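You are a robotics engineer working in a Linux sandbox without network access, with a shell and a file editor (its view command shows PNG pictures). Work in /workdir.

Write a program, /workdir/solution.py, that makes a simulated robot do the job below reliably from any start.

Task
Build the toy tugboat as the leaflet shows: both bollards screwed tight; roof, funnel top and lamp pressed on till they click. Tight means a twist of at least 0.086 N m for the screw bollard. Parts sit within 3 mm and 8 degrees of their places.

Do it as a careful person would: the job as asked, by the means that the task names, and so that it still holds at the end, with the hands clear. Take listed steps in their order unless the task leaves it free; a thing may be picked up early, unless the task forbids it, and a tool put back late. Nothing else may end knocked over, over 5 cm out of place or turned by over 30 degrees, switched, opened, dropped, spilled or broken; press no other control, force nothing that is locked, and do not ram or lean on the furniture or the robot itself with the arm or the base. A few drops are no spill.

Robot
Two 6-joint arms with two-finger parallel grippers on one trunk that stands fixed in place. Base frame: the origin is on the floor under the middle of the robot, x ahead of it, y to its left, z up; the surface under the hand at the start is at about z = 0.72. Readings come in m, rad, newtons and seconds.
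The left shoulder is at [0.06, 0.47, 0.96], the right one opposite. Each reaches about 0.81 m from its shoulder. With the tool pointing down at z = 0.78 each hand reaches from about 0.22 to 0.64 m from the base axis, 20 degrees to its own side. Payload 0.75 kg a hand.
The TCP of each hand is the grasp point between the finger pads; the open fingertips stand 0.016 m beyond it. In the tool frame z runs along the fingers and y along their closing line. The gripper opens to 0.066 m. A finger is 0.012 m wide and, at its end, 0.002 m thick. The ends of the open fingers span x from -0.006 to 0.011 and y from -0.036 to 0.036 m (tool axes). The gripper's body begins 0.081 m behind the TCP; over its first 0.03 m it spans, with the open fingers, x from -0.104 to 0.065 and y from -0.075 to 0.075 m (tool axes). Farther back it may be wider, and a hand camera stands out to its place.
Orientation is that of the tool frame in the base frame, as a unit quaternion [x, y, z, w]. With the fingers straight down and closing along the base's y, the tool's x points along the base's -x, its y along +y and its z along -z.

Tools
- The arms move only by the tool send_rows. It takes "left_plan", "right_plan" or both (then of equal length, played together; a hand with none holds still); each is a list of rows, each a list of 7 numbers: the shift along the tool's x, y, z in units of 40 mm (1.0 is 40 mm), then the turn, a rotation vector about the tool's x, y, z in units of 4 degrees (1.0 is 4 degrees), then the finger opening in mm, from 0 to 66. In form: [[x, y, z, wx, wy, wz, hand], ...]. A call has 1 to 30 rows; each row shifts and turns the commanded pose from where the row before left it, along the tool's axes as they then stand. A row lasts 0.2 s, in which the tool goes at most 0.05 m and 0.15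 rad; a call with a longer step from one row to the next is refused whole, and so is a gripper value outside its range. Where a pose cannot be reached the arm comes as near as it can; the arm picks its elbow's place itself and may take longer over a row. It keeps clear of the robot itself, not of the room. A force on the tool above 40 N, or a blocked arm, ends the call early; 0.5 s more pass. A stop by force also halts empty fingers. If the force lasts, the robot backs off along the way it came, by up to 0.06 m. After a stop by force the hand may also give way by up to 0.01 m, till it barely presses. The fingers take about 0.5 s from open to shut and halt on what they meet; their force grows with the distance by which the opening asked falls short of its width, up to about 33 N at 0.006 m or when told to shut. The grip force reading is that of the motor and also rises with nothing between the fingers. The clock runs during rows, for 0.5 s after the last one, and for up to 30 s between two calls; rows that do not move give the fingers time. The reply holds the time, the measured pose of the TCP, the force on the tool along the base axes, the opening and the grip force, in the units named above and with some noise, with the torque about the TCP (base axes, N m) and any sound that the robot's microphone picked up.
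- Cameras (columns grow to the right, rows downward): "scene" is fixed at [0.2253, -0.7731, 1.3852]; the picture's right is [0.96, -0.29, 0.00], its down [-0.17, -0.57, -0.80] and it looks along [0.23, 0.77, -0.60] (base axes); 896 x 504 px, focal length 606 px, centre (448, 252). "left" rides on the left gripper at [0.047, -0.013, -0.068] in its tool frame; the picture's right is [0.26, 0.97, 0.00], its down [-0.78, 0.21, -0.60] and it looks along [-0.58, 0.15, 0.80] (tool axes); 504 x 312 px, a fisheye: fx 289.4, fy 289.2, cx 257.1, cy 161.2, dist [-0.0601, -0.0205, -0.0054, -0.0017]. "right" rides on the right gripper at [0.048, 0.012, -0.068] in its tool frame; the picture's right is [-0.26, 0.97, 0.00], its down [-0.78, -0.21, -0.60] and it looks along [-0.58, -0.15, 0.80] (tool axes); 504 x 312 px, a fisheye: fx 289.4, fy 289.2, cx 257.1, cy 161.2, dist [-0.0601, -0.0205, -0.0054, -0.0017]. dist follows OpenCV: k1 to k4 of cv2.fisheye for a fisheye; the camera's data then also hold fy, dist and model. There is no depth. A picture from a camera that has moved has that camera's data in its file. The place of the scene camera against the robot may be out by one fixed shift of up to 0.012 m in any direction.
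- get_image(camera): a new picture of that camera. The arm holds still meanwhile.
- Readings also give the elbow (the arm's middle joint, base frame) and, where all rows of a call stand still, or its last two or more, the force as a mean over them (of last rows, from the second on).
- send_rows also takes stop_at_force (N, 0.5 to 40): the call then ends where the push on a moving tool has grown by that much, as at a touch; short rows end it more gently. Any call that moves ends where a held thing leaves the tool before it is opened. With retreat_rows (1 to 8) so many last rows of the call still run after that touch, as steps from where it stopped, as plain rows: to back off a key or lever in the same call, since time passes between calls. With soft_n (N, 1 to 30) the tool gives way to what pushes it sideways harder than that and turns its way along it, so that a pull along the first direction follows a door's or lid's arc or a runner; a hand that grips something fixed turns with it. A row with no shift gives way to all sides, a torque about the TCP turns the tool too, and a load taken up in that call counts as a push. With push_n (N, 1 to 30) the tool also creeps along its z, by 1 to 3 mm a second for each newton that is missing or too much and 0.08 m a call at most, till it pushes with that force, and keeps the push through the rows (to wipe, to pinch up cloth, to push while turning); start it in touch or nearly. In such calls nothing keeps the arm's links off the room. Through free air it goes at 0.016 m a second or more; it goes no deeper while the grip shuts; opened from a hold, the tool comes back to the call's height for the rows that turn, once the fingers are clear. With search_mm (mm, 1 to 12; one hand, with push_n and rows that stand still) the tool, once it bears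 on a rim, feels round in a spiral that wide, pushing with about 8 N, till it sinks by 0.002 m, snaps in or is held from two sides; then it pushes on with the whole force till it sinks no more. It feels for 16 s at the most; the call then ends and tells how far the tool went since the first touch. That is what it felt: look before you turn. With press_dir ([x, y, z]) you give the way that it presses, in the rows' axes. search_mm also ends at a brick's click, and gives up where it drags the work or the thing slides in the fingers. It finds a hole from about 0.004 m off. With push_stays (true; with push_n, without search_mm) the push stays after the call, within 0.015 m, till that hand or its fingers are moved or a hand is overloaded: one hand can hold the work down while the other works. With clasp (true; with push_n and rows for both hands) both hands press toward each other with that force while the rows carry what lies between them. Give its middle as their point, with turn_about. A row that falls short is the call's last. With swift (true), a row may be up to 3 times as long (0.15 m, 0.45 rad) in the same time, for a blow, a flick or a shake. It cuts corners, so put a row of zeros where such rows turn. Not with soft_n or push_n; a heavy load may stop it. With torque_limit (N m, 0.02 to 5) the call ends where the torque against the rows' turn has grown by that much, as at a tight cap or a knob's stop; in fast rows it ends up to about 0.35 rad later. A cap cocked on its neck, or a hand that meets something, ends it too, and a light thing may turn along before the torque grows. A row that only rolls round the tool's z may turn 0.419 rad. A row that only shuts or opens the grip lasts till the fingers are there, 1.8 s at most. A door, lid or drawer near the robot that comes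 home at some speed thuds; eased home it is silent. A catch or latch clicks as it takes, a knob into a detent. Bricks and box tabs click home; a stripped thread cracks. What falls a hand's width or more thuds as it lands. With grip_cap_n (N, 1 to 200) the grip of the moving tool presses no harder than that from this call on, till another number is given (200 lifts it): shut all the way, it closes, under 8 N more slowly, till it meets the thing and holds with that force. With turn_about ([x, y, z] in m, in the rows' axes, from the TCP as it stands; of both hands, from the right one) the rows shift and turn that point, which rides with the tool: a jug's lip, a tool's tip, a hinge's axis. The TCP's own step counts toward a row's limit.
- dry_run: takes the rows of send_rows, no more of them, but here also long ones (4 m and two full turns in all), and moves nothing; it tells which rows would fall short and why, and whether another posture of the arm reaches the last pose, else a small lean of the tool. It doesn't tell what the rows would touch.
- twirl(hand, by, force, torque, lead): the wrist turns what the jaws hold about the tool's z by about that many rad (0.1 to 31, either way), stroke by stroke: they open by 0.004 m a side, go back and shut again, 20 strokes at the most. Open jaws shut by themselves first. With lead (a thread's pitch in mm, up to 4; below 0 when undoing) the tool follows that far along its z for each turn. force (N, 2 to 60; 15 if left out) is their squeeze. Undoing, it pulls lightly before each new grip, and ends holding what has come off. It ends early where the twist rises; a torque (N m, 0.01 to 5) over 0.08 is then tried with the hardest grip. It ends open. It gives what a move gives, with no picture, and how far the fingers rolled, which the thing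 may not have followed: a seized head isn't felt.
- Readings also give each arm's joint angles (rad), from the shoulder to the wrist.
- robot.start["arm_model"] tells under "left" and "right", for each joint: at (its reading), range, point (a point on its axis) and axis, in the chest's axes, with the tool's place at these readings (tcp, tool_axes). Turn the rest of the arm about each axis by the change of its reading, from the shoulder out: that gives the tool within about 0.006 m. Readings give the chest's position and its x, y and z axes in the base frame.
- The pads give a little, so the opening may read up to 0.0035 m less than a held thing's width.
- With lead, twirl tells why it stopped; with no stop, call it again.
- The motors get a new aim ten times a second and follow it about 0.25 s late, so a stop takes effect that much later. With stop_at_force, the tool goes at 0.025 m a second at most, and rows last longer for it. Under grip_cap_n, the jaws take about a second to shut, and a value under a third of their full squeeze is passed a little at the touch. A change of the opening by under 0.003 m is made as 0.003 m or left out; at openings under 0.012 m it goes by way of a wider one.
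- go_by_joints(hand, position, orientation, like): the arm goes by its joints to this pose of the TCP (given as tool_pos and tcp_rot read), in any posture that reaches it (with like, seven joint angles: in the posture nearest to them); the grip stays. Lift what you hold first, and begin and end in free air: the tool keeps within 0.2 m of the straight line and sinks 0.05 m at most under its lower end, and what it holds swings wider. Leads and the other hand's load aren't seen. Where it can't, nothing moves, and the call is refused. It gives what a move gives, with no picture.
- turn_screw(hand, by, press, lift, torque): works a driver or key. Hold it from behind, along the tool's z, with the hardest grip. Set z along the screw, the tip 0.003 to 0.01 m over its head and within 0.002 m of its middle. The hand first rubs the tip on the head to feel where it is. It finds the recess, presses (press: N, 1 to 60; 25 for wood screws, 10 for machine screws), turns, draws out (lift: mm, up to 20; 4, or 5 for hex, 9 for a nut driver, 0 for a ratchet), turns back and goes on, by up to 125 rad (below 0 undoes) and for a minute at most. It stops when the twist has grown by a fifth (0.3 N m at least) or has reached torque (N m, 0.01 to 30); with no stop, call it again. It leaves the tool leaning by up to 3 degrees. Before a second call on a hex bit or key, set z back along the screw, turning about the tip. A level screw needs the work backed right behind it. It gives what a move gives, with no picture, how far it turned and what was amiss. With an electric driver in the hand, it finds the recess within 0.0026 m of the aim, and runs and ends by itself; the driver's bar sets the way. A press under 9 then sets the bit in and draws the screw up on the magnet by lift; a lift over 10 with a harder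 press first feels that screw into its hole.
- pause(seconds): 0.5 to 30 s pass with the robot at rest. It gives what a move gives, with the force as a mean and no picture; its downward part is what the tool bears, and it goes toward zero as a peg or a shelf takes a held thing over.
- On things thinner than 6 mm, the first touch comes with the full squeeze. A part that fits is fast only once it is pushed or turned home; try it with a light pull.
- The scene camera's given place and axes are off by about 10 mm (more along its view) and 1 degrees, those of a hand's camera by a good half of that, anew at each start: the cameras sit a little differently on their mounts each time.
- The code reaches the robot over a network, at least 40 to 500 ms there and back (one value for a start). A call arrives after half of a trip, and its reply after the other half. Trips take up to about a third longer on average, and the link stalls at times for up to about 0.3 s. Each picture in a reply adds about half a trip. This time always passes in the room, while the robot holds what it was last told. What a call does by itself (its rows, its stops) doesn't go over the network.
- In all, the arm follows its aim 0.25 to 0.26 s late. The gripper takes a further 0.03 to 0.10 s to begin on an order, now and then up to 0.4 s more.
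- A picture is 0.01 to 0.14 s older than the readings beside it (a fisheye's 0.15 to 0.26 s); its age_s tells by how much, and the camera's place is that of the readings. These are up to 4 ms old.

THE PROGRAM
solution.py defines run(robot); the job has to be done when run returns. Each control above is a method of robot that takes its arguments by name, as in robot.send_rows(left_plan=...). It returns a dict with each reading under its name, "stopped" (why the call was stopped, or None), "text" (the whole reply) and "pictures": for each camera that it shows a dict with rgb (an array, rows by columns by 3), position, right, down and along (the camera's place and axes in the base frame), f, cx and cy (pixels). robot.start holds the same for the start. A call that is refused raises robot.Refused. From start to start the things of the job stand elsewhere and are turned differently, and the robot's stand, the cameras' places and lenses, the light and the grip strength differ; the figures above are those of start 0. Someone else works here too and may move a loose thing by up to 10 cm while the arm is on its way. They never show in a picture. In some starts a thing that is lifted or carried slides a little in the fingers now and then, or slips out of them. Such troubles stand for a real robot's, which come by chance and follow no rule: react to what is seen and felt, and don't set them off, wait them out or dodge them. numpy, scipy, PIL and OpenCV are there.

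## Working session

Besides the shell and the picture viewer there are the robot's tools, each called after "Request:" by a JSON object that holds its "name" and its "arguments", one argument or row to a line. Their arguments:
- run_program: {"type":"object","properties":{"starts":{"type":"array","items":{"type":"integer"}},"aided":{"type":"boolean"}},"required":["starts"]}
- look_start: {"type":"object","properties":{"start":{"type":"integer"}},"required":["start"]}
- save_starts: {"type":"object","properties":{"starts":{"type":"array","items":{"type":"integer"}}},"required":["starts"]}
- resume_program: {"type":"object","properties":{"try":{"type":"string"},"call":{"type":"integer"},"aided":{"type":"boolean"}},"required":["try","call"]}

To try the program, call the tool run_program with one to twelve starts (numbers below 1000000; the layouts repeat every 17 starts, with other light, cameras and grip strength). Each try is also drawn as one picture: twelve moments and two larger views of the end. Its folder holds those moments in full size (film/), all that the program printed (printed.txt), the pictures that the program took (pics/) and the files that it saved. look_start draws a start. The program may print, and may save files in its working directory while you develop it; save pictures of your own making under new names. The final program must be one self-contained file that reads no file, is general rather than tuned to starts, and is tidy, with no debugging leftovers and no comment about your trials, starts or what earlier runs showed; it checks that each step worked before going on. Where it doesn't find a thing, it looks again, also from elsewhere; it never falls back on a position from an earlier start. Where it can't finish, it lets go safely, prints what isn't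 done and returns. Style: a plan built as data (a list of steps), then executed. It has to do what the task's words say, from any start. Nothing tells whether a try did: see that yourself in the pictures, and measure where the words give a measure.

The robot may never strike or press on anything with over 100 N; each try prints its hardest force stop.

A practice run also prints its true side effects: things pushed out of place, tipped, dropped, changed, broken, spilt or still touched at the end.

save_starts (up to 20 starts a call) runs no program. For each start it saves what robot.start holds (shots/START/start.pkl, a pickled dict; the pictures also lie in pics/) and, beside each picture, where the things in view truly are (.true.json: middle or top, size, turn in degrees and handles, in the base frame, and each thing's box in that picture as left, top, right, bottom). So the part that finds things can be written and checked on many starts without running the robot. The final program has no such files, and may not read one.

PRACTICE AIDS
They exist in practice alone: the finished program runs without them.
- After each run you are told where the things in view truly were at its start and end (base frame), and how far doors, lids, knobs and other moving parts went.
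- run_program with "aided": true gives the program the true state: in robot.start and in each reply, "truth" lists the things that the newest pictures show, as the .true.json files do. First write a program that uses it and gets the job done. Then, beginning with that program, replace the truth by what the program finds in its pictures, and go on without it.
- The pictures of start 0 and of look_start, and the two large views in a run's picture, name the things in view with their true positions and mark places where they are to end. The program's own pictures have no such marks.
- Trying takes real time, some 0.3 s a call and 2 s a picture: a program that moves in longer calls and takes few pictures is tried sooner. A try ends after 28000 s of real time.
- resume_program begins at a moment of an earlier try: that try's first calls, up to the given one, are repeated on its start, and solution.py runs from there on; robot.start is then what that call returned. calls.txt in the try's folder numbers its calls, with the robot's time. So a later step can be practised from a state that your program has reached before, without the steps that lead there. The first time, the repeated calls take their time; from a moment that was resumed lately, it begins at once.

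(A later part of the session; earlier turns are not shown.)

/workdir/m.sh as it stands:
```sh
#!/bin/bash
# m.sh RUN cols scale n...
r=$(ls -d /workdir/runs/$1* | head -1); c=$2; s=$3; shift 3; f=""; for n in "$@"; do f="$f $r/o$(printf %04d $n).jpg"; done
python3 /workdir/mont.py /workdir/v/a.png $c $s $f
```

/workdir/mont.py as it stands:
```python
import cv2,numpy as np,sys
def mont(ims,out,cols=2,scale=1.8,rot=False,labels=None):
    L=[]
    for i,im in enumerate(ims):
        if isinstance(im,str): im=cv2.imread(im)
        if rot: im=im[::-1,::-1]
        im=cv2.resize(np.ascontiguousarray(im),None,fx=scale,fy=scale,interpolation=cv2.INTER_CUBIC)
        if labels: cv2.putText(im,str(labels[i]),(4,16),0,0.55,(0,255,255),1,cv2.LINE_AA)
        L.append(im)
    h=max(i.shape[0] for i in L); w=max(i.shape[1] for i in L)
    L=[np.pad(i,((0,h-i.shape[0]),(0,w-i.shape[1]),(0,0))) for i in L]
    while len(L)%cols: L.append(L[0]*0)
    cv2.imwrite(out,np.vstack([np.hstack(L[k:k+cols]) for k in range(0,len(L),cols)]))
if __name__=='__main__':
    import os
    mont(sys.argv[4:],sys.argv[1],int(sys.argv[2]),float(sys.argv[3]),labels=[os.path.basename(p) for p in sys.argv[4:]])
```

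```bash
cd /workdir; for s in 0 7 12 13 14 15 16; do echo == $s; grep "push\|  found\|relay" runs/029_start$s/log.txt | awk '$1>80' | cut -c1-150; done; awk '$1>=141 && $1<=190' runs/029_start6/log.txt | cut -c1-150; ./m.sh 029_start6 2 0.8 144 171 1247 1350
```

```text
== 0
  87   found life ring 1.11 [408.9 253.5 733.7] 0.00
 118 ballast weight left tilt 15.00 toll 9.78 relay
 395 bollard left tilt 0.00 toll 7.82 relay
 561 barrel left tilt -0.00 toll 7.21 relay
 668 cabin right tilt -25.00 toll 12.20 relay
== 7
 102 ballast weight left tilt -0.00 toll 7.86 relay
 125   found ballast weight 1.39 [431.2 124.2 737.6] 0.00
 125 ballast weight left tilt 0.00 toll 7.87 relay
 337 bollard left tilt -5.00 toll 7.82 relay
 505 barrel left tilt 10.00 toll 7.35 relay
== 12
  89   pushed 4.74 [-0.8 -0.1 3.4] [5.1 3.7 -2.1]
 101   found funnel top 1.13 [659.9 -69.0 736.3] 0.00
 101 funnel top push right 40.00 [-0.7 34.4 14.2] [-3.8 -21.7 0.0] toll 21.50 at [-1.0 -5.7 6.5]
 111   pushed 8.06 [-0.3 1.7 6.4] [4.7 2.9 -0.9]
 123   found funnel top 1.16 [659.9 -69.0 736.3] 180.00
 148   found ballast weight 1.22 [592.9 250.5 737.6] 0.00
 173 ballast weight left tilt 10.00 toll 10.66 relay
 239   found paddle wheel 1.25 [407.4 253.9 751.1] 0.00
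 295   found bollard 1.31 [505.6 221.8 738.0] 0.00
 463 bollard left tilt -0.00 toll 7.89 relay
 637 barrel left tilt 0.00 toll 7.73 relay
 767 cabin right tilt 25.00 toll 12.58 relay
== 13
  87   pushed 0.00 [5.6 4.6 3.8] [-3.9 4.3 4.8]
 101   found red funnel ring 1.26 [569.7 -20.8 734.8] 0.00
 101 red funnel ring push right 35.00 [8.8 -5.6 7.2] [-13.7 -37.6 0.0] toll 2.27 at [5.9 16.3 6.7]
 110   pushed 9.28 [-1.2 -0.5 6.7] [4.5 5.2 -2.2]
 122   found red funnel ring 1.28 [569.6 -20.8 734.8] 0.00
 122 red funnel ring push right 35.00 [1.7 -4.8 8.9] [-6.9 -39.4 0.0] toll 2.51 at [3.0 17.0 6.7]
 131   pushed 0.00 [-0.8 3.9 4.0] [4.8 3.3 -0.9]
 143   found red funnel ring 1.25 [563.2 -48.1 734.8] 0.00
 845 pennant right tilt -25.00 toll 9.50 relay
 906 lamp right tilt -30.00 toll 18.19 relay
== 14
  99 ballast weight left tilt 0.00 toll 17.41 relay
 120 ballast weight left tilt 0.00 toll 17.41 relay
 168   found ballast weight 1.32 [413.1 145.6 737.6] 0.00
 168 ballast weight left tilt 0.00 toll 21.41 relay
 217 ballast weight left tilt 15.00 toll 24.77 relay
 234   found ballast weight 1.17 [643.9 104.9 737.6] 0.00
 234 ballast weight left tilt 30.00 toll 24.92 relay
 254 ballast weight left tilt 0.00 toll 21.43 relay
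 520 bollard left tilt 0.00 toll 7.82 relay
 689 barrel left tilt 5.00 toll 7.24 relay
== 15
  97   found red funnel ring 1.36 [537.4 64.8 734.8] 0.00
  97 red funnel ring push left 20.00 [9.6 4.1 10.7] [0.0 40.0 0.0] toll 1.39 at [0.0 -17.4 5.7]
 107   pushed 0.00 [-0.1 -3.6 3.4] [4.5 -3.5 -0.4]
 119   found red funnel ring 1.34 [537.7 95.7 734.8] 0.00
 143   found ballast weight 1.08 [623.6 213.7 730.1] 0.00
 933   found lamp 1.31 [543.2 -281.6 735.3] 90.00
== 16
  89   pushed 3.49 [-3.1 2.9 4.2] [4.9 4.8 -1.7]
 101   found red funnel ring 1.34 [610.0 -37.0 734.8] 0.00
 101 red funnel ring push right 45.00 [10.0 -37.9 8.7] [-0.0 -22.0 0.0] toll 6.32 at [0.0 17.4 6.3]
 108   pushed 9.44 [-1.4 0.1 7.2] [4.7 4.0 -2.9]
 120   found red funnel ring 1.31 [610.0 -37.0 734.8] 0.00
 120 red funnel ring push right 45.00 [10.0 -37.9 8.7] [-0.0 -22.0 0.0] toll 6.35 at [0.0 17.3 6.3]
 130   pushed 0.00 [-1.6 4.3 4.2] [5.0 4.0 -1.4]
 142   found red funnel ring 1.33 [609.6 -46.5 734.8] 0.00
 142 red funnel ring push right 45.00 [8.5 -40.2 3.7] [6.9 -39.4 0.0] toll 7.03 at [-3.0 17.1 6.8]
 150   pushed 6.50 [-0.0 1.1 6.7] [4.9 3.3 -2.4]
 162   found red funnel ring 1.37 [609.9 -46.4 734.8] 0.00
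 162 red funnel ring push right 45.00 [8.5 -40.2 3.7] [6.9 -39.4 0.0] toll 7.20 at [-3.0 17.1 6.8]
 172   pushed 0.00 [-1.9 5.0 5.2] [4.8 4.5 -0.9]
 184   found red funnel ring 1.35 [614.0 -68.7 734.8] 0.00
1277   found mast 0.86 [692.0 34.5 727.5] 90.00
1306   found pennant 0.87 [519.2 -50.3 786.2] 0.00
1389 pennant push right 40.00 [-3.8 37.8 8.9] [30.6 -25.7 0.0] toll 2.48 at [-9.9 8.3 8.4]
1442   found pennant 0.99 [518.4 -49.9 786.2] 0.00
 141   look 0.91 trim [0.2 0.3 -0.2 0.2 -0.1 -0.0] part 1.28/231 [0.8 0.2 0.0 -0.0 -0.0 0.2] None/boat/[-0.3 -0.1 0.1] o0141
 141 funnel top push right 40.00 [4.9 -1.3 14.7] [-6.9 -39.4 0.0] toll 7.66 at [-0.6 -3.7 4.9]
 146   look 0.76 trim [-0.0 0.9 -0.3 -0.1 -0.1 -0.1] part 1.24/219 [0.1 0.1 -0.0 0.0 -0.0 -0.6] None/boat/[-0.1 0.3 0.0] o0146
 148     steer 0.00 0.00 [0.1 1.5 12.1] 1.50 owed 0.00 F [-0.5 -0.6 0.4]
 149     steer 0.00 0.00 [0.3 0.9 11.9] 0.98 owed 0.00 F [-1.6 -1.7 0.5]
 150     steer 5.00 0.00 [0.1 1.0 9.2] 0.96 owed 2.31 F [-2.0 -1.3 0.1]
 151     steer 2.69 0.00 [0.2 0.7 5.9] 0.73 owed 0.00 F [-2.3 -1.9 1.2]
 152     steer 5.00 0.00 [-0.1 0.2 1.1] 0.26 owed 0.22 F [-2.6 -1.8 1.0]
 153     steer 1.50 0.00 [0.6 0.1 1.1] 0.62 owed 1.72 F [-5.3 -4.0 4.5]
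 154     steer 1.50 0.00 [0.5 0.8 0.9] 0.94 owed 3.06 F [1.3 1.4 2.8]
 156   pushed 0.75 [0.5 -1.4 0.3] [3.9 3.0 -2.9]
 168   seek [594.4 -45.5 743.0] [funnel top] o0168 o0168 o0168
 168   found funnel top 1.28 [598.9 -6.4 736.3] 0.00
 168 funnel top push right 45.00 [8.0 0.0 14.3] [-6.9 -39.4 0.0] toll 7.52 at [-1.1 -6.5 4.8]
 171   look 0.88 trim [-0.9 -0.1 -0.3 0.0 -0.1 -0.1] part 1.22/249 [0.7 0.1 -0.0 0.0 -0.0 -0.9] None/boat/[0.3 0.6 0.1] o0171
 173     steer 5.00 0.00 [0.8 0.3 7.8] 0.85 owed 0.84 F [-5.5 -3.5 1.7]
 174     steer 4.16 0.00 [1.1 0.9 6.8] 1.37 owed 4.00 F [-0.2 -0.3 1.1]
 176   pushed 6.41 [-0.2 0.8 6.8] [3.6 3.0 -1.9]
 188   seek [592.7 -45.6 743.0] [funnel top] o0188 o0188 o0188
 188   found funnel top 1.23 [598.9 -6.6 736.3] 0.00
 188 funnel top push right 40.00 [4.9 -1.3 14.7] [6.9 -39.4 0.0] toll 7.51 at [0.6 -3.7 4.9][ WARN:0@0.011] global loadsave.cpp:275 findDecoder imread_('/workdir/runs/029_start6/o0144.jpg'): can't open/read file: check file path/integrity
Traceback (most recent call last):
  File "/workdir/mont.py", line 16, in <module>
    mont(sys.argv[4:],sys.argv[1],int(sys.argv[2]),float(sys.argv[3]),labels=[os.path.basename(p) for p in sys.argv[4:]])
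    ~~~~^^^^^^^^^^^^^^^^^^^^^^^^^^^^^^^^^^^^^^^^^^^^^^^^^^^^^^^^^^^^^^^^^^^^^^^^^^^^^^^^^^^^^^^^^^^^^^^^^^^^^^^^^^^^^^^^^
  File "/workdir/mont.py", line 7, in mont
    im=cv2.resize(np.ascontiguousarray(im),None,fx=scale,fy=scale,interpolation=cv2.INTER_CUBIC)
cv2.error: OpenCV(4.12.0) :-1: error: (-5:Bad argument) in function 'resize'
> Overload resolution failed:
>  - src data type = object is not supported
>  - Expected Ptr<cv::UMat> for argument 'src'
```

View /workdir/v/a.png

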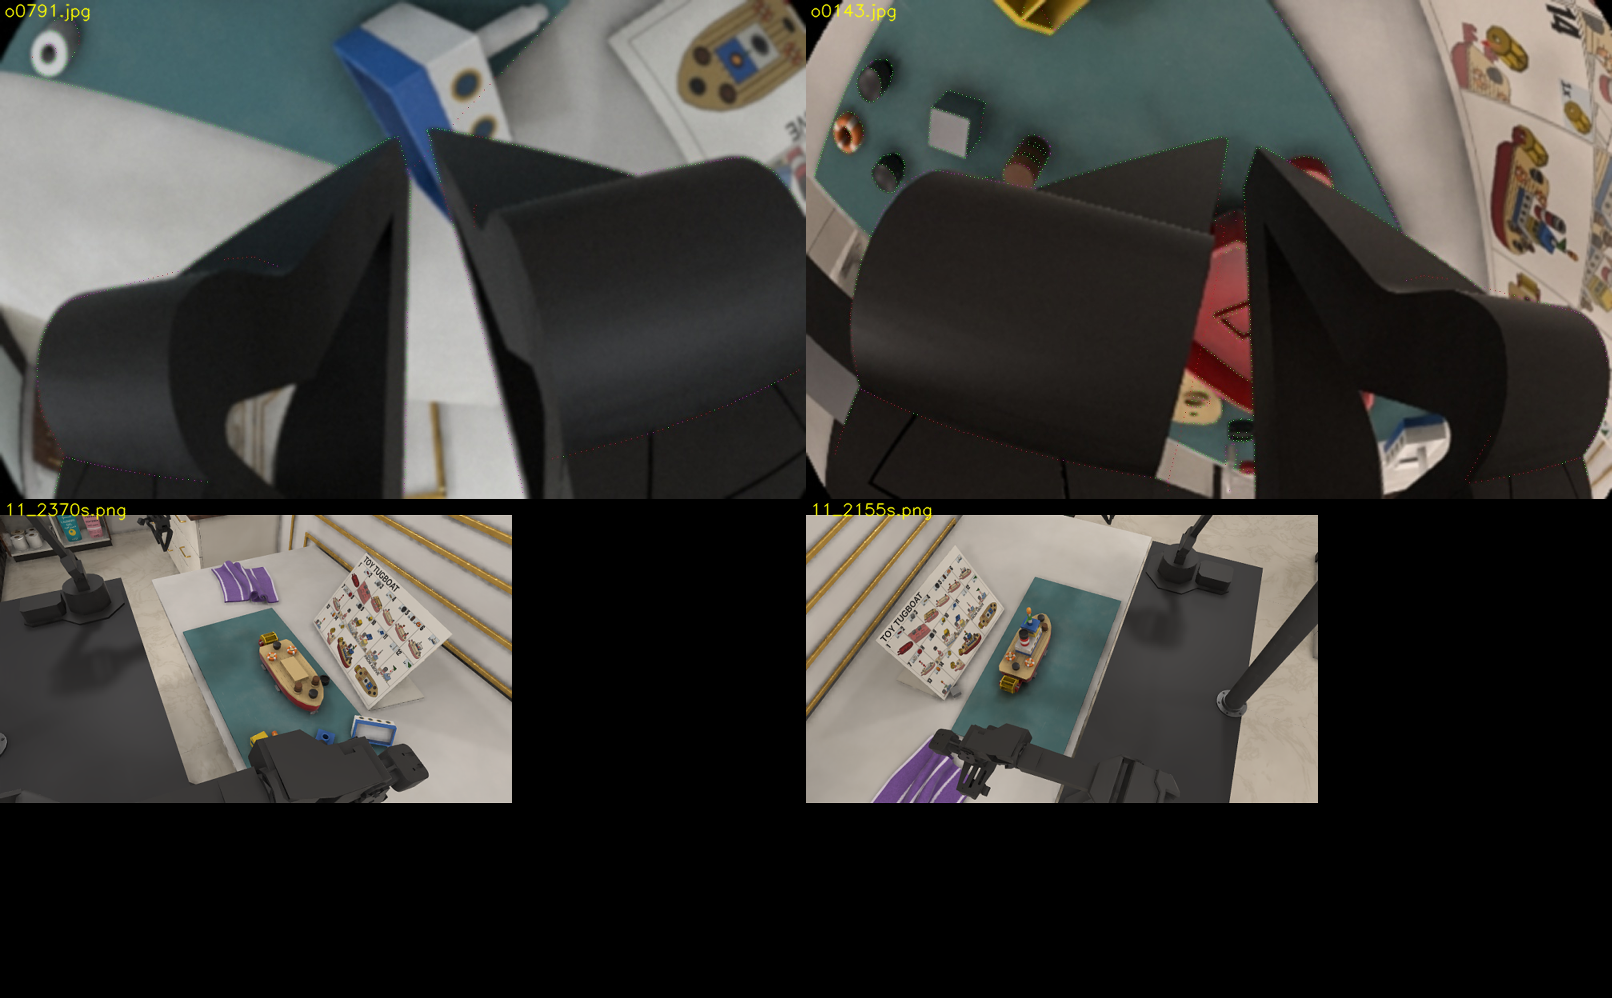

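```bash
cd /workdir; ls; wc -l src/*.py; cat build.py; cat src/head.txt; cat solution.py; ls runs | tail -20
```

```text
build.py
dev
m.sh
mont.py
pics
runs
shots
solution.py
src
src_bak_027
src_bak_028
start0
v
   289 src/arm.py
   227 src/bench.py
   252 src/geo.py
   165 src/job.py
   213 src/parts.py
   244 src/plan.py
   310 src/scene.py
   135 src/space.py
    37 src/steps.py
   174 src/vis.py
   380 src/work.py
  2426 total
"""concatenate the sources into one tidy file"""
import re,sys
ORDER='geo vis arm parts space scene bench plan steps work job'.split()
out=[open('/workdir/src/head.txt').read().rstrip('\n')+'\n']
for name in ORDER:
    lines=[l for l in open(f'/workdir/src/{name}.py').read().split('\n') if '#DEV' not in l and not re.match(r'from \w+ import \*',l)]
    out.append('\n'.join(lines).strip('\n')+'\n')
text=out[0]+out[1]+''.join('\n\n'+t for t in out[2:])
text=re.sub(r'\n{4,}','\n\n\n',text)
open(sys.argv[1] if len(sys.argv)>1 else '/workdir/solution.py','w').write(text)
"""Builds the toy tugboat.

The hands' cameras survey the table: models of the parts are fitted to the pictures, which also calibrates the arms.
Then the list STEPS is worked through. Each part is gripped, lowered into its seat, screwed or pressed if that is asked,
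and looked at in its place. A step that goes wrong is taken up anew from a fresh look.
"""
import sys; sys.path[:0]=['/workdir/dev']
from harness import *
def run(robot):
    jobmod.TRIES=3
    dev_run(robot,limit=110)
027_start13
027_start15
027_start16
027_start5
027_start6
027_start7
028_start12
028_start13
028_start15
028_start16
028_start6
028_start7
029_start0
029_start12
029_start13
029_start14
029_start15
029_start16
029_start6
029_start7
```

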